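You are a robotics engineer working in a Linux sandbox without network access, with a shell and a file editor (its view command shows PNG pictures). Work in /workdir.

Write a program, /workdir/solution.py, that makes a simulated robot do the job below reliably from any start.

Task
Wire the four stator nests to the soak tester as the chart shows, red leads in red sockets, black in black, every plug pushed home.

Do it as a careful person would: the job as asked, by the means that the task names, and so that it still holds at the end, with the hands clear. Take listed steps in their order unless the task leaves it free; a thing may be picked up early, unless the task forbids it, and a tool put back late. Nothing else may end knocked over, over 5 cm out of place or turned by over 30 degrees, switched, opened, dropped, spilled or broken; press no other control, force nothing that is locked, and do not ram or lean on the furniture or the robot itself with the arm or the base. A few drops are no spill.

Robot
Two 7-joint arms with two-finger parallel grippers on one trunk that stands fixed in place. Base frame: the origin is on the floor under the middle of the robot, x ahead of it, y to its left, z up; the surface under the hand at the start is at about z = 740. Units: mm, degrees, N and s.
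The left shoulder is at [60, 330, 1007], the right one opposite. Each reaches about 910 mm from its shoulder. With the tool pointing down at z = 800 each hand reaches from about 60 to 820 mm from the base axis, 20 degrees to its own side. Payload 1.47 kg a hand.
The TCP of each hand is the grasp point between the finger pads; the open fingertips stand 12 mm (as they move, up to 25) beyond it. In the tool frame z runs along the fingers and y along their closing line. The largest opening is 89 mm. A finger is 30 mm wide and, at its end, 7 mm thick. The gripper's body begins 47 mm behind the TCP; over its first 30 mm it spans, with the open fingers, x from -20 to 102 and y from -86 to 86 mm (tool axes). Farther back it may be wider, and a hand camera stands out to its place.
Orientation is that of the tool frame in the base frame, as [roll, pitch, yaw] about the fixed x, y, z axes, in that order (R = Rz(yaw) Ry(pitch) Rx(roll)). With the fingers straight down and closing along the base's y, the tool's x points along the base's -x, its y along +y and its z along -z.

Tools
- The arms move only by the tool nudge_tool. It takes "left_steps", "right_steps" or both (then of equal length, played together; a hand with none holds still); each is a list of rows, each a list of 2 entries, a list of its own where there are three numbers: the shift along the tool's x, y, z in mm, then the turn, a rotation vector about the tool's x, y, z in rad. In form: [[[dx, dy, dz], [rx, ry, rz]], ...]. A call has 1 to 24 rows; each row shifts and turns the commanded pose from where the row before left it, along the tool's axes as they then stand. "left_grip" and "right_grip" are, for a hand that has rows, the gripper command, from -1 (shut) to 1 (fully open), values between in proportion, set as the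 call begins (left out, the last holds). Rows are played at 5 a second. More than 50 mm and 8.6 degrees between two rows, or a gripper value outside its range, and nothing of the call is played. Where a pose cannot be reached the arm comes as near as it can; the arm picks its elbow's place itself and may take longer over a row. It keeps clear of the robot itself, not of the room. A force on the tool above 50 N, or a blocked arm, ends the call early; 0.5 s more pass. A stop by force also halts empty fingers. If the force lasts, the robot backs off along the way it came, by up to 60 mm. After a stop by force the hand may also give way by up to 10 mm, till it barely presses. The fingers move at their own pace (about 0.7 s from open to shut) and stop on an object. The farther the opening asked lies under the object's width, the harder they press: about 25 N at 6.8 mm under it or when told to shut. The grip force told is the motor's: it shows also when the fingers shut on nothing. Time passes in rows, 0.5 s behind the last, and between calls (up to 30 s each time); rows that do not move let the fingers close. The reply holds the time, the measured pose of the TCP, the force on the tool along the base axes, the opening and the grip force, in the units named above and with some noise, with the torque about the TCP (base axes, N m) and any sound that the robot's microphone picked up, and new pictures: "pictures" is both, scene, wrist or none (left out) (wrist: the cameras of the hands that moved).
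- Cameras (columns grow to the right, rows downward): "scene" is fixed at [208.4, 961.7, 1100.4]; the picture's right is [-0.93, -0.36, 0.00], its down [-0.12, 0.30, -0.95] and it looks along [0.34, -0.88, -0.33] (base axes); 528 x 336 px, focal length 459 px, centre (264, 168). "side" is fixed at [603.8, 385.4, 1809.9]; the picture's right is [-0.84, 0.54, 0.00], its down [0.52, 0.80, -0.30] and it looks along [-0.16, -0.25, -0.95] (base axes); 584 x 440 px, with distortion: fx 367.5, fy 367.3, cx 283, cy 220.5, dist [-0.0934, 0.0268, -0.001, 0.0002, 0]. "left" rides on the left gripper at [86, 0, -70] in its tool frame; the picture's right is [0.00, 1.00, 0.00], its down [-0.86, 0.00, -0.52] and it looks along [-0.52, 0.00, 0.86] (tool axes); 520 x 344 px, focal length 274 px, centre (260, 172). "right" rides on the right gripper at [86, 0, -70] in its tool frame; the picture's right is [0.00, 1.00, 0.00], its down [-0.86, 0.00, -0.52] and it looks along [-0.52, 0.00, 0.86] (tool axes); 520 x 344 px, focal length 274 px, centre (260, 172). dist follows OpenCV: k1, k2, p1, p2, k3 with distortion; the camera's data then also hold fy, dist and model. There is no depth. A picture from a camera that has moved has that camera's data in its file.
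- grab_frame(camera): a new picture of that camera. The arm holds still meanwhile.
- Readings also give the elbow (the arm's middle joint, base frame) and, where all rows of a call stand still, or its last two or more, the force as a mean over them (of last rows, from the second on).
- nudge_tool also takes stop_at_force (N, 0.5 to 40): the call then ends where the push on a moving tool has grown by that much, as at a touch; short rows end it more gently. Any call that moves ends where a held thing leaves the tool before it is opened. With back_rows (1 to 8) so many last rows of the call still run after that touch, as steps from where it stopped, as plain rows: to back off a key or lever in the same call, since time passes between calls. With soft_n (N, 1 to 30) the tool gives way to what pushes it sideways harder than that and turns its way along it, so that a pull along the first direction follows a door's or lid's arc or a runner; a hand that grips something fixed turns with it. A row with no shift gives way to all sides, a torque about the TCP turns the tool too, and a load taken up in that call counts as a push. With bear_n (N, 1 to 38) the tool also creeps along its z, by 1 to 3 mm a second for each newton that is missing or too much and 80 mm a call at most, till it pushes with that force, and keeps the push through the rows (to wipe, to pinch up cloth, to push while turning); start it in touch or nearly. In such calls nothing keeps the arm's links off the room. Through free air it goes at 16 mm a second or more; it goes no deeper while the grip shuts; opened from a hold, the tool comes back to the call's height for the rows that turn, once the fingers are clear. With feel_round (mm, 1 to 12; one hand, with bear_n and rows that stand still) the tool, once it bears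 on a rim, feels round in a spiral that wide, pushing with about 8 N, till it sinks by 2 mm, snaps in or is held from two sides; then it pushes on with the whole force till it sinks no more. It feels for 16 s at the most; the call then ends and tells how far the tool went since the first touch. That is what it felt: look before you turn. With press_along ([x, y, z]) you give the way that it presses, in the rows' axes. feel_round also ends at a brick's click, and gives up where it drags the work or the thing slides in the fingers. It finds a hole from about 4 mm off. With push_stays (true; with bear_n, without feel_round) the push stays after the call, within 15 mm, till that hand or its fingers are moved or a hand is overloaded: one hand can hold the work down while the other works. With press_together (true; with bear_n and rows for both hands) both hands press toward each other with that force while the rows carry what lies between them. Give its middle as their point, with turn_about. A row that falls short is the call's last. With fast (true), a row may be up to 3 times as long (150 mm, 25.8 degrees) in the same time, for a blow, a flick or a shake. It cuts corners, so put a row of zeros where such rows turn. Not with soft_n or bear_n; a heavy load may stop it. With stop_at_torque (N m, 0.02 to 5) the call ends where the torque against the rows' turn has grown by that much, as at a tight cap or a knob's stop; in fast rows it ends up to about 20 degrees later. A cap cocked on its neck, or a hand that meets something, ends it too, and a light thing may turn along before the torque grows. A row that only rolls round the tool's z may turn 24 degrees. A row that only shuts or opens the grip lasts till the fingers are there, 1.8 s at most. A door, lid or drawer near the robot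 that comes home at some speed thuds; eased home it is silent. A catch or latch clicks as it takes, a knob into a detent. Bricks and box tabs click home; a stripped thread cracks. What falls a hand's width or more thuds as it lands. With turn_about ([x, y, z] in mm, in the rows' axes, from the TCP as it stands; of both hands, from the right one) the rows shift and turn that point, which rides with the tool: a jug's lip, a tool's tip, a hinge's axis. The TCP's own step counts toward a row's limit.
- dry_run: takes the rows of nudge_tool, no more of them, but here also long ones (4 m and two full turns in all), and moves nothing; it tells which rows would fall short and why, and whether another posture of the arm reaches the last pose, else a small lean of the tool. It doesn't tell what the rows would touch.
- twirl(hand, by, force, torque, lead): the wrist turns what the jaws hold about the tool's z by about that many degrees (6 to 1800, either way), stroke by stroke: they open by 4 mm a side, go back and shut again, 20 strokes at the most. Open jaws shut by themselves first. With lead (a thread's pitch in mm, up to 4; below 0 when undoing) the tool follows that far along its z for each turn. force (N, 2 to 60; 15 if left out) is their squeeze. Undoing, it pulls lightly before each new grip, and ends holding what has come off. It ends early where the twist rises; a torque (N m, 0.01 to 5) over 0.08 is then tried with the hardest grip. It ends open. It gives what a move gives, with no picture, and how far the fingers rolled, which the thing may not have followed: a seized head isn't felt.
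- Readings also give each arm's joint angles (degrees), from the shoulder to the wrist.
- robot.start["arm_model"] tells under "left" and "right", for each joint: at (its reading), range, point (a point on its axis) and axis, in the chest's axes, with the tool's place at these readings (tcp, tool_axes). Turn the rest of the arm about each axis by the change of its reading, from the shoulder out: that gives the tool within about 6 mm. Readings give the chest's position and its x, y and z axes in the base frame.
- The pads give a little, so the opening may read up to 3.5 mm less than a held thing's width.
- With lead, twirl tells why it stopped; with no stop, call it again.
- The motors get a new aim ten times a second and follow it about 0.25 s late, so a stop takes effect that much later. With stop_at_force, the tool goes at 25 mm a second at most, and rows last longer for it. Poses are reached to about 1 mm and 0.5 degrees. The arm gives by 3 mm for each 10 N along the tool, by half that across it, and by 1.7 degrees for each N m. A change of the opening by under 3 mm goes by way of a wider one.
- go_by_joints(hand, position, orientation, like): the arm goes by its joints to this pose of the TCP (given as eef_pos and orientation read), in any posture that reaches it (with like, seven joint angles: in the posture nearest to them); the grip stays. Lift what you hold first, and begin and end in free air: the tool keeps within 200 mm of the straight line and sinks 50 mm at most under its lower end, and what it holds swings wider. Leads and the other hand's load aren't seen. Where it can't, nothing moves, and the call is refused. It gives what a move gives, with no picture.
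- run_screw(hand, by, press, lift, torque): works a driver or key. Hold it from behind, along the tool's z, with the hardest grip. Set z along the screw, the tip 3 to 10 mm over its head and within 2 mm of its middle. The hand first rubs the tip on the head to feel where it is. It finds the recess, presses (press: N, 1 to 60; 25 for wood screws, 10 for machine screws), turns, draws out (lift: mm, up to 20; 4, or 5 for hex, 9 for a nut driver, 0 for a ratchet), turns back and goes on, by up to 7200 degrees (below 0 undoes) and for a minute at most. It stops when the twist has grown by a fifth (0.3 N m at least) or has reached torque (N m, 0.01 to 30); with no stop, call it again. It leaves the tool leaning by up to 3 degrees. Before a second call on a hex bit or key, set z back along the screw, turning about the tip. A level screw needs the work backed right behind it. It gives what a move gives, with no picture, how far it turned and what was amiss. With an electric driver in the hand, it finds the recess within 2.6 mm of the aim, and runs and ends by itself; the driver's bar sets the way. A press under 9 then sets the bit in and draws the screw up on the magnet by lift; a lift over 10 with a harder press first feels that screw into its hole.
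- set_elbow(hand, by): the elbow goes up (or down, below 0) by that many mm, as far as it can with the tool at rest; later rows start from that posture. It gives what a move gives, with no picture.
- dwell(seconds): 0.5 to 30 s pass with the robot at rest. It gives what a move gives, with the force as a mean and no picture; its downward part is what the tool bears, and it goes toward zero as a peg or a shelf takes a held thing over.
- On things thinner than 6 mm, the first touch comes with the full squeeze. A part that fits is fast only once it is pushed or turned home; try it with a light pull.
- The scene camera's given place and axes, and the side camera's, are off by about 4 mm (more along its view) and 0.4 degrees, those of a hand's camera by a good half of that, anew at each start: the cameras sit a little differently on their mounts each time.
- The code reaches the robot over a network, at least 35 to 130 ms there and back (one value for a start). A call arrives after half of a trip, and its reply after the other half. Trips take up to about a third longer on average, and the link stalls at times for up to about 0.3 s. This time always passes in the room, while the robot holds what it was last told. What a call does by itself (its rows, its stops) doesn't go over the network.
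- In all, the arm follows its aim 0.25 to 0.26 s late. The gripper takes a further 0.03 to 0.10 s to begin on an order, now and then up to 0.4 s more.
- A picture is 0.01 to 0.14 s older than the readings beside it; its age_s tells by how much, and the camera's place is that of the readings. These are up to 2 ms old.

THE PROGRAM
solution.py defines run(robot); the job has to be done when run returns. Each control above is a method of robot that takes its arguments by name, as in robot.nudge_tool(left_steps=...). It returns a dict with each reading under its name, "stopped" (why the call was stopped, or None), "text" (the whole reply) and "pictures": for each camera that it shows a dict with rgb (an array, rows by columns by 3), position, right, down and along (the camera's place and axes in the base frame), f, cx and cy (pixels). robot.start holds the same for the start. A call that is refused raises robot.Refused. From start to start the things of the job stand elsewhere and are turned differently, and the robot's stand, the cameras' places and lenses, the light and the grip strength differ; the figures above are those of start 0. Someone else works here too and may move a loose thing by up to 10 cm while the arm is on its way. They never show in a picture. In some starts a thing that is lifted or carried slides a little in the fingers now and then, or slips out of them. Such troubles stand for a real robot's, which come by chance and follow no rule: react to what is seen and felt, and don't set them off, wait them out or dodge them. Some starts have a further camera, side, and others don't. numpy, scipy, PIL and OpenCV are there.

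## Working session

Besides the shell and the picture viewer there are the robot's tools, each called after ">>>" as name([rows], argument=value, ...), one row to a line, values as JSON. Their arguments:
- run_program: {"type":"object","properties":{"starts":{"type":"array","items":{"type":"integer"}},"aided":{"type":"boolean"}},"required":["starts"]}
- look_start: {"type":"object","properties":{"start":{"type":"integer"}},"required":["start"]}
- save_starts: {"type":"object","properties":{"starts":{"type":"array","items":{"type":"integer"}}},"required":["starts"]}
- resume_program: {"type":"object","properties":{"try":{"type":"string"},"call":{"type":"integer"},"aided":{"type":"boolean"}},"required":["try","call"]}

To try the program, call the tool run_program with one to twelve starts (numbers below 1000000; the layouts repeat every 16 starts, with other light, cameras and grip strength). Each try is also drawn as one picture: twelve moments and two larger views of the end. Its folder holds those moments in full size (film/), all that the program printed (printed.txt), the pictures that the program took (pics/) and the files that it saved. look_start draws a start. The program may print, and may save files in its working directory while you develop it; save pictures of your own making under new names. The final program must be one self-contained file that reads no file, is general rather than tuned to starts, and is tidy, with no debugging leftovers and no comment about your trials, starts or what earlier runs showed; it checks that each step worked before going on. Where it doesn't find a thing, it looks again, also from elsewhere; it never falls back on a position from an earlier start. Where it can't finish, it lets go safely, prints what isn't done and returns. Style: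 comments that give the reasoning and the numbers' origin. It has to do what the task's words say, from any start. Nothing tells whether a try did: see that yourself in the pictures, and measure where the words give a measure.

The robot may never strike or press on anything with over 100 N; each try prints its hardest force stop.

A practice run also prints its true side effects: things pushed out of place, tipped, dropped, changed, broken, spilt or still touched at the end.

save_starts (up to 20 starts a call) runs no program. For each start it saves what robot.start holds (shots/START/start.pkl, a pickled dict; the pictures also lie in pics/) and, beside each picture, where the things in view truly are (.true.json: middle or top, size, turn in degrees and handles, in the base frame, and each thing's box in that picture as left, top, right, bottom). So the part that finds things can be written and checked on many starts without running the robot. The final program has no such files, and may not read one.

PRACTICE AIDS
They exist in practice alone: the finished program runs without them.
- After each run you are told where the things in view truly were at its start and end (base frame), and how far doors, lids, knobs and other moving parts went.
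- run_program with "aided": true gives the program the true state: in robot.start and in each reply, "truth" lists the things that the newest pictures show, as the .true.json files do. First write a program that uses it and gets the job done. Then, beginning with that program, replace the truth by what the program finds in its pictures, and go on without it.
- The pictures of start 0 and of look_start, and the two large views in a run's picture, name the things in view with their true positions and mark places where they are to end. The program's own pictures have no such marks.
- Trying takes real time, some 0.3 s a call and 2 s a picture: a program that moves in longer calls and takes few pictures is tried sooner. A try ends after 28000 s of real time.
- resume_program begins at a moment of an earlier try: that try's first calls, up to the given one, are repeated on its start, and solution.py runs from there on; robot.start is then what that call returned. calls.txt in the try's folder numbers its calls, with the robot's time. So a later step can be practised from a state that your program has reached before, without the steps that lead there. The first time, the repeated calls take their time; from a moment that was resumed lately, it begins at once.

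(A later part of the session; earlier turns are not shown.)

View /workdir/out/m.png

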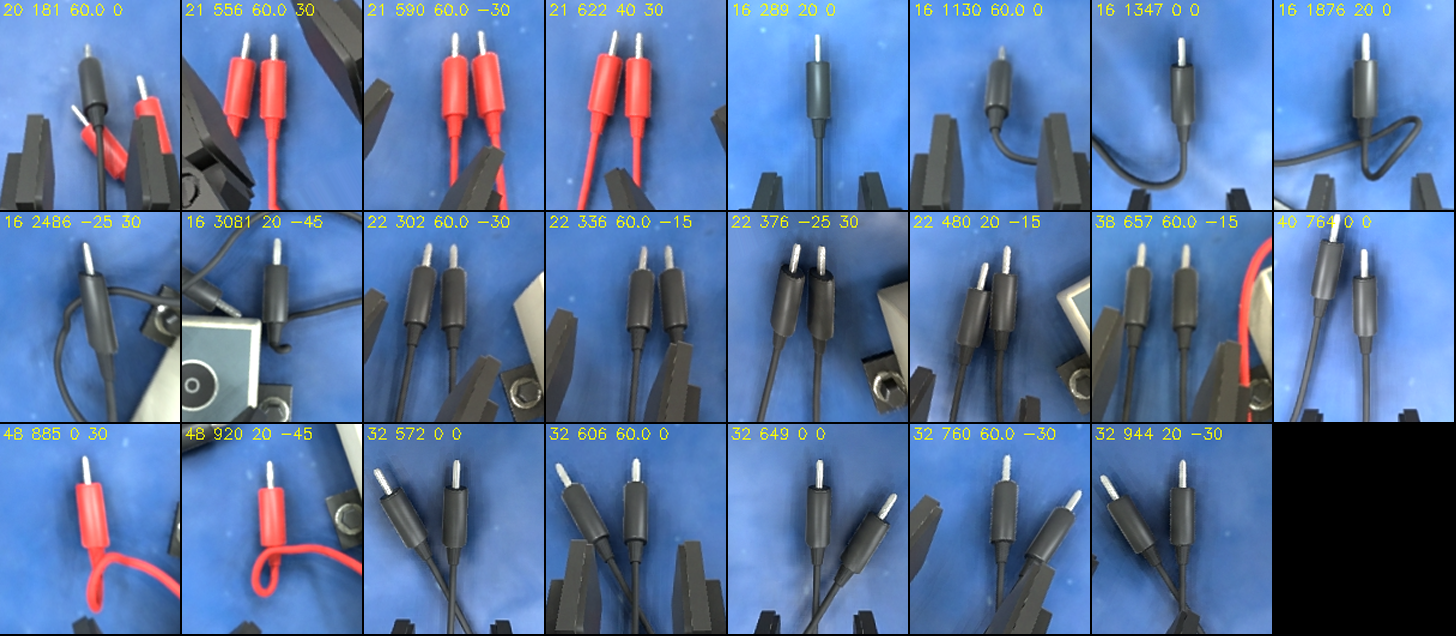

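```bash
cd /workdir && wc -l src/*.py && cat src/a_base.py src/f_work.py
```

```text
  384 src/a_base.py
  128 src/b_bench.py
   28 src/c_chart.py
  248 src/d_scene.py
  158 src/e_plan.py
  253 src/f_work.py
  408 src/g_job.py
 1607 total
"""Wire the four stator nests to the soak tester as the chart shows.

The hand cameras are calibrated on the sockets, the chart is read, and each
hand then wires the leads that lie on its side, one plug after the other.
A lying plug is taken with the hand leaning 60 degrees over its cord; a
quarter turn about the fingers' closing line then stands it upright, with
the hand 30 degrees off the vertical and the plug in view of its camera.
Units: mm, degrees (radians where named so), N.
"""
import itertools

import cv2
import numpy as np
from scipy import ndimage
from scipy.optimize import least_squares, linear_sum_assignment, minimize
from scipy.spatial.transform import Rotation

UP = np.array([0.0, 0.0, 1.0])

# The parts, as measured in close pictures.
PIN, BARREL, RELIEF = 14.0, 28.0, 10.0   # lengths along a plug, from its tip
PLUG_RADIUS = 6.0
CORD = 335.0                             # from relief to relief
BOX_HEIGHT = 30.0
SOCKET_RADIUS = 9.4                      # inner edge of the white ring
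PAIR_PITCH, PAIR_WIDTH, ROW_GAP = 98.0, 48.0, 113.0

# The hand, in its tool frame.
BENCH_Z = 740.0                          # from the robot's description; only a first guess
MOUNT = np.array([86.0, 0.0, -70.0])     # nominal place of the camera
CAMERA_PITCH = 31.1                      # between its view and the tool's z
FINGER_TIP, FINGER_HALF, FINGER_THICK = 25.0, 15.0, 7.0   # with openings up to 35
FULL_OPENING = 89.0
OPENING = 28.0                           # 8 a side round a barrel, clear of its twin 38 away


class Trouble(Exception):
    """A step did not work; the caller looks again and retries."""


# ---------------------------------------------------------------- geometry

def unit(v):
    v = np.asarray(v, float)
    return v / np.linalg.norm(v)


def heading(yaw):
    return np.array([np.cos(np.radians(yaw)), np.sin(np.radians(yaw)), 0.0])


def yaw_of(v):
    return float(np.degrees(np.arctan2(v[1], v[0])))


def wrap(angle):
    return (angle + 180.0) % 360.0 - 180.0


def turn(axis, angle):
    return Rotation.from_rotvec(np.radians(angle) * unit(axis)).as_matrix()


def rotvec(matrix):
    return Rotation.from_matrix(matrix).as_rotvec()


def disc(radius):
    return cv2.getStructuringElement(cv2.MORPH_ELLIPSE, (2 * radius + 1, 2 * radius + 1))


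def ramp(values, zero, one):
    return np.clip((values - zero) / (one - zero), 0, 1)


def tool_axes(yaw, lean, roll=0.0):
    """Tool axes with the camera toward `yaw` and the fingers tipped by `lean`
    toward that side (below 0: away from it), then rolled about that heading."""
    h = heading(yaw)
    s, c = np.sin(np.radians(lean)), np.cos(np.radians(lean))
    x, z = c * h + s * UP, s * h - c * UP
    return turn(h, roll) @ np.stack([x, np.cross(z, x), z], 1)


def camera_pose(place, yaw, tilt):
    """Tool pose that puts the camera at `place`, the picture's top toward `yaw`,
    looking down and by `tilt` toward the picture's bottom."""
    axes = tool_axes(yaw, CAMERA_PITCH - tilt)
    return np.asarray(place, float) - axes @ MOUNT, axes


class Grid:
    """Cells on a level plane; rows run along the base's x, columns along its y."""

    def __init__(self, low, high, cell):
        self.low, self.cell = np.asarray(low, float)[:2], cell
        self.shape = tuple(np.ceil((np.asarray(high)[:2] - self.low) / cell).astype(int) + 1)
        self.xy = self.low + cell * np.moveaxis(np.indices(self.shape), 0, -1)

    @classmethod
    def around(cls, middle, half, cell):
        return cls(np.asarray(middle)[:2] - half, np.asarray(middle)[:2] + half, cell)

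    def points(self, z):
        return np.dstack([self.xy, np.full(self.shape, float(z))])

    def sample(self, values, points, outside=0.0, order=1):
        index = (np.asarray(points)[..., :2] - self.low) / self.cell
        flat = ndimage.map_coordinates(values, index.reshape(-1, 2).T, order=order, cval=outside)
        return flat.reshape(index.shape[:-1])


class View:
    """A hand camera's picture. Its place is taken from the TCP reading, in
    which all moves are made, and corrected by the hand's calibration."""

    def __init__(self, hand, picture):
        self.rgb = picture["rgb"].astype(np.float32)
        self.tcp, self.tool = hand.pose
        self.error = hand.camera_error
        u, _, v = np.linalg.svd(np.stack([picture[k] for k in ("right", "down", "along")], 1))
        self.given_axes = u @ v
        self.f = picture["f"]
        self.centre = np.array([picture["cx"], picture["cy"]]) - 0.5   # to pixel indices
        self.clear = self._outside_fingers(hand.opening)

    def placed(self, error=None):
        error = self.error if error is None else error
        return (self.tcp + self.tool @ (MOUNT + error[:3]),
                self.given_axes @ Rotation.from_rotvec(error[3:]).as_matrix())

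    def project(self, points, error=None):
        place, axes = self.placed(error)
        local = (np.asarray(points, float) - place) @ axes
        return self.centre + self.f * local[..., :2] / np.maximum(local[..., 2:], 1e-3)

    def ray(self, pixel):
        return self.placed()[1] @ np.append((pixel - self.centre) / self.f, 1.0)

    def _outside_fingers(self, opening):
        """Pixels not covered by the fingers and their links, with 3 mm to spare."""
        clear = np.ones(self.rgb.shape[:2], np.uint8)
        for side in (1, -1):
            for y0, y1, z0, z1 in ((-3, 12, -15, 28), (-3, 20, -25, 8), (-3, 45, -60, -12)):
                corners = np.array([[x, side * (opening / 2 + y), z] for x in (-18, 18)
                                    for y in (y0, y1) for z in (z0, z1)])
                pixels = self.project(self.tcp + corners @ self.tool.T)
                cv2.fillConvexPoly(clear, cv2.convexHull(pixels.astype(np.int32)), 0)
        return clear

    def at(self, points, image=None):
        """The picture's values where the points appear, and whether they are seen."""
        image = self.rgb if image is None else image
        pixels = np.clip(self.project(points), -9, 9999).astype(np.float32)
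        shape = pixels.shape[:-1]
        rows = np.resize(pixels, (-(-pixels.size // 2048), 1024, 2))   # OpenCV wants a modest 2-D array
        values = cv2.remap(image, rows, None, cv2.INTER_LINEAR, borderMode=cv2.BORDER_REPLICATE)
        seen = cv2.remap(self.clear, rows, None, cv2.INTER_NEAREST) > 0
        return np.resize(values, shape + image.shape[2:]), np.resize(seen, shape)


# -------------------------------------------------------------------- arms

class Kinematics:
    """The arm's chain from robot.start["arm_model"], to plan within its reach."""

    def __init__(self, model, chest):
        self.zero = np.radians(model["at"])
        self.low, self.high = np.radians(model["range"]).T
        self.points = np.array(model["point"]) + chest
        self.axes = np.array([unit(a) for a in model["axis"]])
        self.tcp, self.tool = np.array(model["tcp"]) + chest, np.array(model["tool_axes"]).T
        self.cross = np.array([np.cross(np.eye(3), a) for a in self.axes])

    def forward(self, joints):
        d = (joints - self.zero)[:, None, None]
        turns = np.eye(3) + np.sin(d) * self.cross + (1 - np.cos(d)) * self.cross @ self.cross
        rot, shift = np.eye(3), np.zeros(3)
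        points, axes = np.zeros((7, 3)), np.zeros((7, 3))
        for i in range(7):
            points[i], axes[i] = rot @ self.points[i] + shift, rot @ self.axes[i]
            rot = rot @ turns[i]
            shift = points[i] - rot @ self.points[i]
        return rot @ self.tcp + shift, rot @ self.tool, points, axes

    def solve(self, pose, joints, spare):
        """Joints (radians) near the given ones that reach the pose, or None. They keep `spare`
        degrees from their ends, and the elbow twice that from 21, where the arm is straight."""
        low, high = self.low + np.radians(spare), self.high - np.radians(spare)
        low[3] = np.radians(21 + 2 * spare)
        joints, best = np.clip(joints, low, high), np.inf
        for step in range(40):
            tcp, tool, points, axes = self.forward(joints)
            miss = np.r_[(pose[0] - tcp) / 300, rotvec(pose[1] @ tool.T)]
            size = np.abs(miss).max()
            if size < 2e-3:
                return joints
            if step > 8 and size > 0.98 * best:
                break
            best = min(best, size)
            jacobian = np.vstack([np.cross(axes, tcp - points).T / 300, axes.T])
            for _ in range(2):   # once more without the joints that push against their ends
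                move = jacobian.T @ np.linalg.solve(jacobian @ jacobian.T + 1e-3 * np.eye(6), miss)
                jacobian[:, ((joints <= low) & (move < 0)) | ((joints >= high) & (move > 0))] = 0
            joints = np.clip(joints + move * min(1.0, 0.4 / np.abs(move).max()), low, high)
        return None


class Link:
    """The robot and its latest readings."""

    def __init__(self, robot):
        self.robot, self.now = robot, dict(robot.start)
        self.snapped = self.popped = False   # a plug was heard to go home, or to leave its socket

    def call(self, control, **arguments):
        try:
            reply = getattr(self.robot, control)(**arguments)
        except self.robot.Refused as why:
            raise Trouble(f"{control} was refused: {why}") from None
        if control != "dry_run":
            self.now.update(reply)
            heard = " ".join(line for line in reply["text"].splitlines() if line.startswith("heard"))
            self.snapped |= "snap" in heard
            self.popped |= "pop" in heard
        return reply


class Hand:
    STILL = [[0.0, 0.0, 0.0], [0.0, 0.0, 0.0]]
    # The usual postures, joints 1 to 6: with the camera inward, and outward, where joint 7 is near its end.
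    INWARD, OUTWARD = [30, 25, -25, 110, 25, 70], [55, 50, -45, 110, 0, 60]

    def __init__(self, link, name):
        self.link, self.name = link, name
        self.side = 1 if name == "left" else -1
        self.arm = Kinematics(link.now["arm_model"][name], np.array(link.now["chest position"]))
        self.camera_error = np.zeros(6)   # shift in tool axes, turn (radians) in the camera's

    def _reading(self, key):
        return np.array(self.link.now[f"{self.name}_{key}"], float)

    @property
    def pose(self):
        angles = self._reading("orientation")
        return self._reading("eef_pos"), Rotation.from_euler("xyz", angles, degrees=True).as_matrix()

    @property
    def opening(self):
        return float(self._reading("grip_width"))

    @property
    def force(self):
        return self._reading("ft_force")

    @property
    def joints(self):
        return np.radians(self._reading("joint angles"))

    def yaw(self, left_yaw):
        """A heading given for the left hand, mirrored for the right one."""
        return wrap(self.side * left_yaw)

    def twist(self, axes):
        """The camera's heading, as for the left hand and in the span that joint 7 can turn through."""
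        return (self.side * (yaw_of(axes[:, 1]) + 90) + 215) % 360 - 215

    def reach(self, pose):
        """Joints for the pose, near the usual posture; or None."""
        twist = self.twist(pose[1])
        return self.arm.solve(pose, np.radians((self.OUTWARD if twist > 30 else self.INWARD) + [twist + 20]), 6)

    def between(self, start, goal, step, angle):
        """Poses on the straight way to the goal, turning the way round that joint 7 allows."""
        spin = self.side * (self.twist(goal[1]) - self.twist(start[1]))
        lean = rotvec(start[1].T @ turn(UP, -spin) @ goal[1])
        n = int(max(np.linalg.norm(goal[0] - start[0]) / step,
                    np.hypot(spin, np.degrees(np.linalg.norm(lean))) / angle)) + 1
        return [(start[0] + s * (goal[0] - start[0]),
                 turn(UP, s * spin) @ start[1] @ Rotation.from_rotvec(s * lean).as_matrix())
                for s in np.arange(1, n + 1) / n]

    def track(self, joints, stops):
        """The joints on the way through the stops, or None. Like the robot, this moves them as little as it can."""
        found = [joints]
        for pose in (pose for leg in zip(stops, stops[1:]) for pose in self.between(*leg, 60, 15)):
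            found.append(self.arm.solve(pose, found[-1], 2))
            if found[-1] is None:
                return None
        return found

    def look(self):
        return View(self, self.link.call("grab_frame", camera=self.name)["pictures"][self.name])

    def _rows(self, way, step, angle):
        (place, axes), rows = self.pose, []
        for goal, goal_axes in way:
            spin = rotvec(axes.T @ goal_axes)
            n = max(1, int(np.ceil(max(np.linalg.norm(goal - place) / step,
                                       np.degrees(np.linalg.norm(spin)) / angle))))
            for _ in range(n):
                rows.append([(axes.T @ (goal - place) / n).tolist(), (spin / n).tolist()])
                axes = axes @ Rotation.from_rotvec(spin / n).as_matrix()
            place = goal
        return rows

    def play(self, rows, opening=None, **options):
        """Play rows; the reply is that of the last call made."""
        if opening is not None:
            options[f"{self.name}_grip"] = 2 * opening / FULL_OPENING - 1
        for i in range(0, len(rows), 24):
            reply = self.link.call("nudge_tool", **{f"{self.name}_steps": rows[i:i + 24]}, **options)
            if reply["stopped"] or "out of reach" in reply["text"]:
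                break
        return reply

    def can_follow(self, way):
        reply = self.link.call("dry_run", **{f"{self.name}_steps": self._rows(way, 500, 70)[:24]})
        return "fall short" not in reply["text"]

    def move(self, *way, step=40.0, angle=8.0, **options):
        """Go through the poses in straight lines; a last still row lets the arm settle."""
        reply = self.play(self._rows(way, step, angle) + [self.STILL], **options)
        if reply["stopped"]:
            raise Trouble(f"the {self.name} hand was stopped: {reply['stopped']}")
        if "out of reach" in reply["text"]:
            self._by_joints(self.pose, self.joints)   # brings the aim back to where the hand is
            raise Trouble(f"the {self.name} hand fell short of its aim")

    def settle(self, pose, tolerance=0.5):
        """Correct the aim until the measured pose is the wanted one, or the tool bears on something."""
        for _ in range(4):
            place, axes = self.pose
            turned = np.degrees(np.linalg.norm(rotvec(axes.T @ pose[1])))
            if (np.linalg.norm(pose[0] - place) < tolerance and turned < 0.6) or np.linalg.norm(self.force) > 6:
                return
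            self.move(pose)
        if np.linalg.norm(pose[0] - self.pose[0]) > tolerance + 1.5:
            raise Trouble(f"the {self.name} hand does not get to its place")
< truncated lines 349-350 >
..., step=40.0, rest=1, **options):
        """Shift the aim by a vector in base axes, whatever the tool bears on."""
        place, axes = self.pose
        rows = self._rows([(place + by, axes)], step, 8.0)
        return self.play(rows + [self.STILL] * rest, **options)

    def grip(self, opening):
        self.play([self.STILL], opening)

    def _by_joints(self, pose, joints):
        angles = Rotation.from_matrix(pose[1]).as_euler("xyz", degrees=True)
        self.link.call("go_by_joints", hand=self.name, position=pose[0].tolist(),
                       orientation=angles.tolist(), like=np.degrees(joints).tolist())

    def travel(self, pose, opening=None):
        """Go to a pose in free air, and arrive in the usual posture: straight
        if that ends in it, else by the joints, which lets the hand swing wider."""
        joints, way = self.reach(pose), self.between(self.pose, pose, 500, 45)
        if joints is None:
            raise Trouble(f"a pose is out of the {self.name} hand's reach")
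        ends = self.track(self.joints, [self.pose, pose])
        usual = ends is not None and np.abs(ends[-1] - joints).max() < np.radians(35)
        if not (usual and self.can_follow(way)):
            try:
                self._by_joints(pose, joints)
                way = [pose]
            except Trouble:
                if not self.can_follow(way):
                    raise
        self.move(*way, opening=opening)

    def look_from(self, place, yaw, tilt):
        """A picture from about there: a place out of reach is drawn toward the shoulder."""
        place, home = np.array(place, float), self.arm.points[0] + [350.0, 0.0, 0.0]
        for _ in range(12):
            pose = camera_pose(place, yaw, tilt)
            if self.reach(pose) is not None:
                break
            place[:2] += 20 * unit((home - place)[:2])
        self.travel(pose, OPENING)
        return self.look()

    def park(self):
        self.travel((np.array([380.0, self.side * 400, 1060.0]), tool_axes(self.yaw(-135), 0)), OPENING)


# ------------------------------------------------------------- the handwork

def tip_pattern():
    """Weights for a plug's front, in cells of 0.25 from 18 behind its tip: for what is not mat, and for
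    what is pale. Seen from behind, 12 of the pin show; the barrel's rim hides the rest."""
    along, across = np.mgrid[-18:4.1:0.25, -6:6.1:0.25]
    side, bare = np.abs(across), (along > -12) & (along < 0)
    parts = bare & (side < 1.4), (along < -12.5) & (side < 5), bare & (side > 3.4), (along > 0.5) & (side < 1.4)
    pin, barrel, beside, ahead = (np.float32(part / part.sum()) for part in parts)
    return 0.75 * (barrel - beside) + 0.25 * (pin - ahead), pin - 0.6 * beside - 0.4 * ahead


class Worker:
    """One hand's steps with a plug: take it, set it right in the fingers, put it in, pull it out."""

    CAGE = 17.0   # an opening in which a barrel is free but cannot turn away
    TIP_WEIGHTS = tip_pattern()

    def __init__(self, hand, ground):
        self.hand, self.ground, self.bench = hand, ground, ground.bench
        self.plan = Planner(hand, ground)
        self.hold = None   # of the plug in the fingers

    def go(self, goal, **options):
        way = self.plan.route(self.hand.pose, goal, self.hold)
        if not way:
            raise Trouble("there is no clear way")
        self.hand.move(*way, **options)

    def rise(self):
        """Up to where the hand is clear of the bench: straight, or as nearly so as the arm can."""
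        hand, level = self.hand, self.bench.floor + CLEAR
        place, axes = hand.pose
        if place[2] > level - 25:
            return
        goals = [(np.array([place[0] + ahead, place[1] + hand.side * out, level]), axes)
                 for ahead, out in ((0, 0), (40, 0), (-40, 0), (20, 50), (-90, 0))]
        for goal in goals:
            if hand.can_follow([goal]):
                return hand.move(goal)
        # A joint is at its end. Only a change of posture frees it, and that needs some air first.
        hand.shift(max(0.0, level - 75 - place[2]) * UP)
        hand.travel(next((goal for goal in goals if hand.reach(goal) is not None), goals[0]))

    def check_held(self):
        if self.hand.opening < 2 * PLUG_RADIUS - 3:   # a barrel reads 12.3
            self.hold = None
            raise Trouble("the plug has slipped out of the fingers")

    def touch_down(self, grasp):
        """From 15 over the grasp down to the bench, then just off it; False if something is in the way."""
        self.hand.settle(grasp.above(15), 1.0)
        self.hand.shift(-17 * UP, step=2.5, stop_at_force=3)
        high = self.hand.pose[0][2] - grasp.pose[0][2]
        say("touch", round(high, 1))
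        self.hand.shift((0.8 + max(self.hand.force[2], 0) / 4) * UP, rest=0)
        return high < 4.5   # a cord under a finger does no harm

    def take(self, grasp, high, look):
        """Look again from close by, for the aim and as the lead may have moved; then grip."""
        hand = self.hand
        hand.travel(high)
        way = self.plan.through([hand.pose, look])
        if not way:
            raise Trouble("there is no clear way down")
        hand.move(*way, opening=grasp.opening)
        for _ in range(2):
            close = Survey(self.ground, [hand.look()], grasp.plug.middle, (75, 75))
            same = [p for p in close.plugs(grasp.plug.colour, 0.35) if p.matches(grasp.plug, 16, 30)]
            if not same:
                raise Trouble("the plug is not where it was seen")
            plug = min(same, key=lambda p: np.linalg.norm(p.middle - grasp.plug.middle))
            say("close", plug.middle - grasp.plug.middle, round(wrap(plug.yaw - grasp.plug.yaw)), round(plug.score, 2))
            turned = Grasp(plug, grasp.lean, grasp.skew)
            grasp = turned if self.plan.fits(turned.pose) else Grasp(plug, grasp.lean, wrap(grasp.yaw - plug.yaw))
            self.go(grasp.above(15))
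            if self.touch_down(grasp):
                return self.close_on(grasp)
            hand.shift(10 * UP, rest=0)
            self.go(look)
        raise Trouble("a finger comes down on something")

    def close_on(self, grasp):
        """Grip and lift. At the full lean the hand first shifts along the plug till it sits right."""
        hand = self.hand
        for attempt in range(6):
            hand.grip(0)
            if not 5 < hand.opening < 2 * PLUG_RADIUS + 3:
                break
            slip = self.slip(grasp) if grasp.lean == LEAN else 0.0
            if -1.8 < slip < 2.2 and hand.opening > 2 * PLUG_RADIUS - 2:
                place, axes = hand.pose
                tip = place + axes @ grasp.hold.tip + slip * grasp.pin
                pin = heading(yaw_of(axes[:, 1]) + 90)
                self.hold = Hold((place, axes), np.append(tip[:2], grasp.plug.middle[2]), pin)
                hand.move((place + 30 * UP, axes))
                return self.check_held()
            hand.grip(min(self.CAGE + 3 * attempt, OPENING))   # wider each time: a finger may drag the plug along
            hand.shift(slip * grasp.pin, step=5)
        raise Trouble("the fingers do not close well on the plug")

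    def slip(self, grasp):
        """How much farther than meant the plug lies out of the fingers, from where its tip is seen."""
        view, (place, axes) = self.hand.look(), self.hand.pose
        tip = np.append((place + axes @ grasp.hold.tip)[:2], grasp.plug.middle[2])
        along, across = np.mgrid[-30:25:0.25, -12:12.1:0.25]
        found = []
        for skew in (-12, -6, 0, 6, 12):   # a barrel gripped by its end sits askew
            rgb, _ = view.at(Plug(None, tip, grasp.yaw + skew).point(along, across))
            blue = blueness(rgb)
            solid = ramp(blue / max(np.percentile(blue, 70), 0.08), 0.75, 0.35)
            pale = 0.6 * np.log(rgb[..., :2].min(2) + 10)
            match = sum(cv2.matchTemplate(np.float32(values), weights, cv2.TM_CCORR)
                        for values, weights in zip((solid, pale), self.TIP_WEIGHTS))
            _, best, _, (_, row) = cv2.minMaxLoc(match)
            found.append((best, along[row, 0] + 18))
        best, slip = max(found)
        say("slip", slip, round(float(best), 2), round(self.hand.opening, 1))
        if best < 0.85:   # a plug in clear view gives about 1.4
            raise Trouble("the plug cannot be made out between the fingers")
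        return slip

    def regrip(self, goal, lean):
        """Lay the held plug at the goal, and go to the full lean while it lies between the loose fingers."""
        hand, down = self.hand, Grasp(goal, lean)
        self.go(down.above(15), stop_at_force=10)   # the cord may catch, or wind round the turning fingers
        self.check_held()
        touched = self.touch_down(down)
        hand.grip(self.CAGE)
        self.hold = None
        tilt = [Grasp(goal, step).above(1.5) for step in np.linspace(lean, LEAN, 10)]
        if not touched or not self.plan.through(tilt):
            raise Trouble("the plug cannot be gripped anew there")
        hand.move(*tilt[1:])
        hand.settle(Grasp(goal).above(0.8), 0.8)
        self.close_on(Grasp(goal))

    def tip_from(self, hole):
        """How far the held plug's tip is beside the hole, and how deep."""
        place, axes = self.hand.pose
        off = place + axes @ self.hold.tip - hole
        return np.hypot(*off[:2]), -off[2]

    def wipe(self, hole, yaw, way):
        """Push a cord off the socket with the pin. A touch on the box first tells just where its tip is."""
        hand, hold, start = self.hand, self.hold, hole - 12 * way
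        hand.move(hold.upright(yaw, start + HOVER * UP), hold.upright(yaw, start + 6 * UP), step=20)
        hand.shift(-11 * UP, step=2, stop_at_force=2)
        say("wipe", round(way @ self.bench.left), round(-self.tip_from(hole)[1], 1))
        hold.tip -= self.tip_from(hole)[1] * hold.axis
        hand.settle(hold.upright(yaw, start + 0.8 * UP), 0.6)
        hand.shift(32 * way, step=5, stop_at_force=4)
        say("to", round(self.tip_from(hole)[0]), round(-self.tip_from(hole)[1], 1))

    def push(self, force, search):
        """Along the pin, feeling round: that finds the hole, and in the hole it frees a canted pin."""
        self.hand.play([self.hand.STILL] * 3, bear_n=force, feel_round=search, press_along=self.hold.axis.tolist())
        say("push", force, np.array(self.tip_from(self.hole)), self.hand.link.snapped)

    def push_home(self):
        """The last 4 mm take about 11 N. A push ends at the snap, which comes up to 2 before the end."""
        for _ in range(2):
            self.push(18, 2)

    def slide_grip(self, hole, yaw, by):
        """Grip the plug anew, higher or lower, while its pin stands in the hole."""
        hand, hold = self.hand, self.hold
        pose = hold.upright(yaw, hole + (by - self.tip_from(hole)[1]) * UP)
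        say("look", hand.look().n)
        hand.grip(self.CAGE)
        hand.move(pose)
        hand.settle(pose, 1.0)
        hand.grip(0)
        say("regrip", by, round(hand.opening, 1))
        hold.tip += by * hold.axis
        self.check_held()

    def put_in(self, socket, yaw):
        """From over the socket: find the hole, push the plug home, let go. A cord under the barrel
        keeps the plug 2 to 4 high, so each new try begins by wiping the socket, one way and the other."""
        hand, hold, link, hole = self.hand, self.hold, self.hand.link, self.bench.sockets[socket]
        self.hole = hole
        side = cord_side(hand.look(), hole, self.bench.left)
        for search in (3, 5, 5, 8):
            if side:
                self.wipe(hole, yaw, side * self.bench.left)
            hand.move(hold.upright(yaw, hole + UP))
            hand.settle(hold.upright(yaw, hole + UP), 0.8)
            self.check_held()
            link.snapped = False
            self.push(6, search)   # lightly, or the dragging pin turns the plug in the fingers
            if self.tip_from(hole)[1] > PIN / 2:
                self.push_home()
            beside, depth = self.tip_from(hole)
            stuck = not link.snapped and beside < 4 and 9 < depth < PIN + 4
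            if stuck:   # the plug is canted, or the fingers bear on the box or on a cord
                self.slide_grip(hole, yaw, 4)
                self.push_home()
            self.ground.note(socket, link.snapped)
            if link.snapped and (self.tip_from(hole)[1] > HOME or search == 8):
                return self.let_go()
            if stuck:
                self.slide_grip(hole, yaw, -4)
            say("look", hand.look().n)
            hand.shift(25 * UP, step=4)
            hand.move(hold.upright(yaw, hole + HOVER * UP))
            self.check_held()
            self.ground.note(socket, False)
            if depth > PIN / 2 and not (stuck or link.snapped):   # it has turned or slid in the fingers
                break
            side = -side or cord_side(hand.look(), hole, self.bench.left) or 1
        hand.move(hold.upright(yaw, hole + ENTRY * UP))
        raise Trouble("the plug does not go home")

    def let_go(self):
        """Open, and draw the fingers off the plug, upward and a little backward."""
        hand = self.hand
        hand.grip(max(OPENING, hand.opening))
        self.hold = None
        place, axes = hand.pose
        way = (place + 25 * UP - 15 * axes[:, 2], axes), (place + 60 * UP - 25 * axes[:, 2], axes)
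        if place[2] < self.bench.floor + CLEAR - 50 and hand.can_follow(way):
            hand.move(*way)

    def pull_out(self, socket, best):
        """Take a plug out of its socket, held as for putting it in."""
        hand, hole = self.hand, self.bench.sockets[socket]
        hold = Grasp(Plug(None, hole, 0)).hold
        self.ground.note(socket, False)
        try:
            for yaw in self.plan.stances(socket, hold, best)[:6:2]:
                entry, home = (hold.upright(yaw, hole + h * UP) for h in (ENTRY, -PIN))
                self.rise()
                hand.travel((entry[0] + 60 * UP, entry[1]), OPENING)
                hand.move((home[0] + 45 * UP, home[1]))
                hand.settle((home[0] + 45 * UP, home[1]), 1.2)
                if not hand.shift(-45 * UP, step=5, stop_at_force=6)["stopped"]:
                    hand.settle(home, 1.0)
                    hand.grip(0)
                    if abs(hand.opening - 2 * PLUG_RADIUS) < 2:
                        self.hold, popped = hold, hand.link.popped
                        hand.shift(25 * UP, step=4)
                        hand.link.popped = popped   # this pop is meant
                        hand.move(entry)
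                        return self.check_held()
                self.let_go()
            raise Trouble("the plug in the socket cannot be gripped")
        except Trouble:
            self.ground.note(socket, True)
            hand.link.popped = True   # a look will tell whether it is still in
            raise
```

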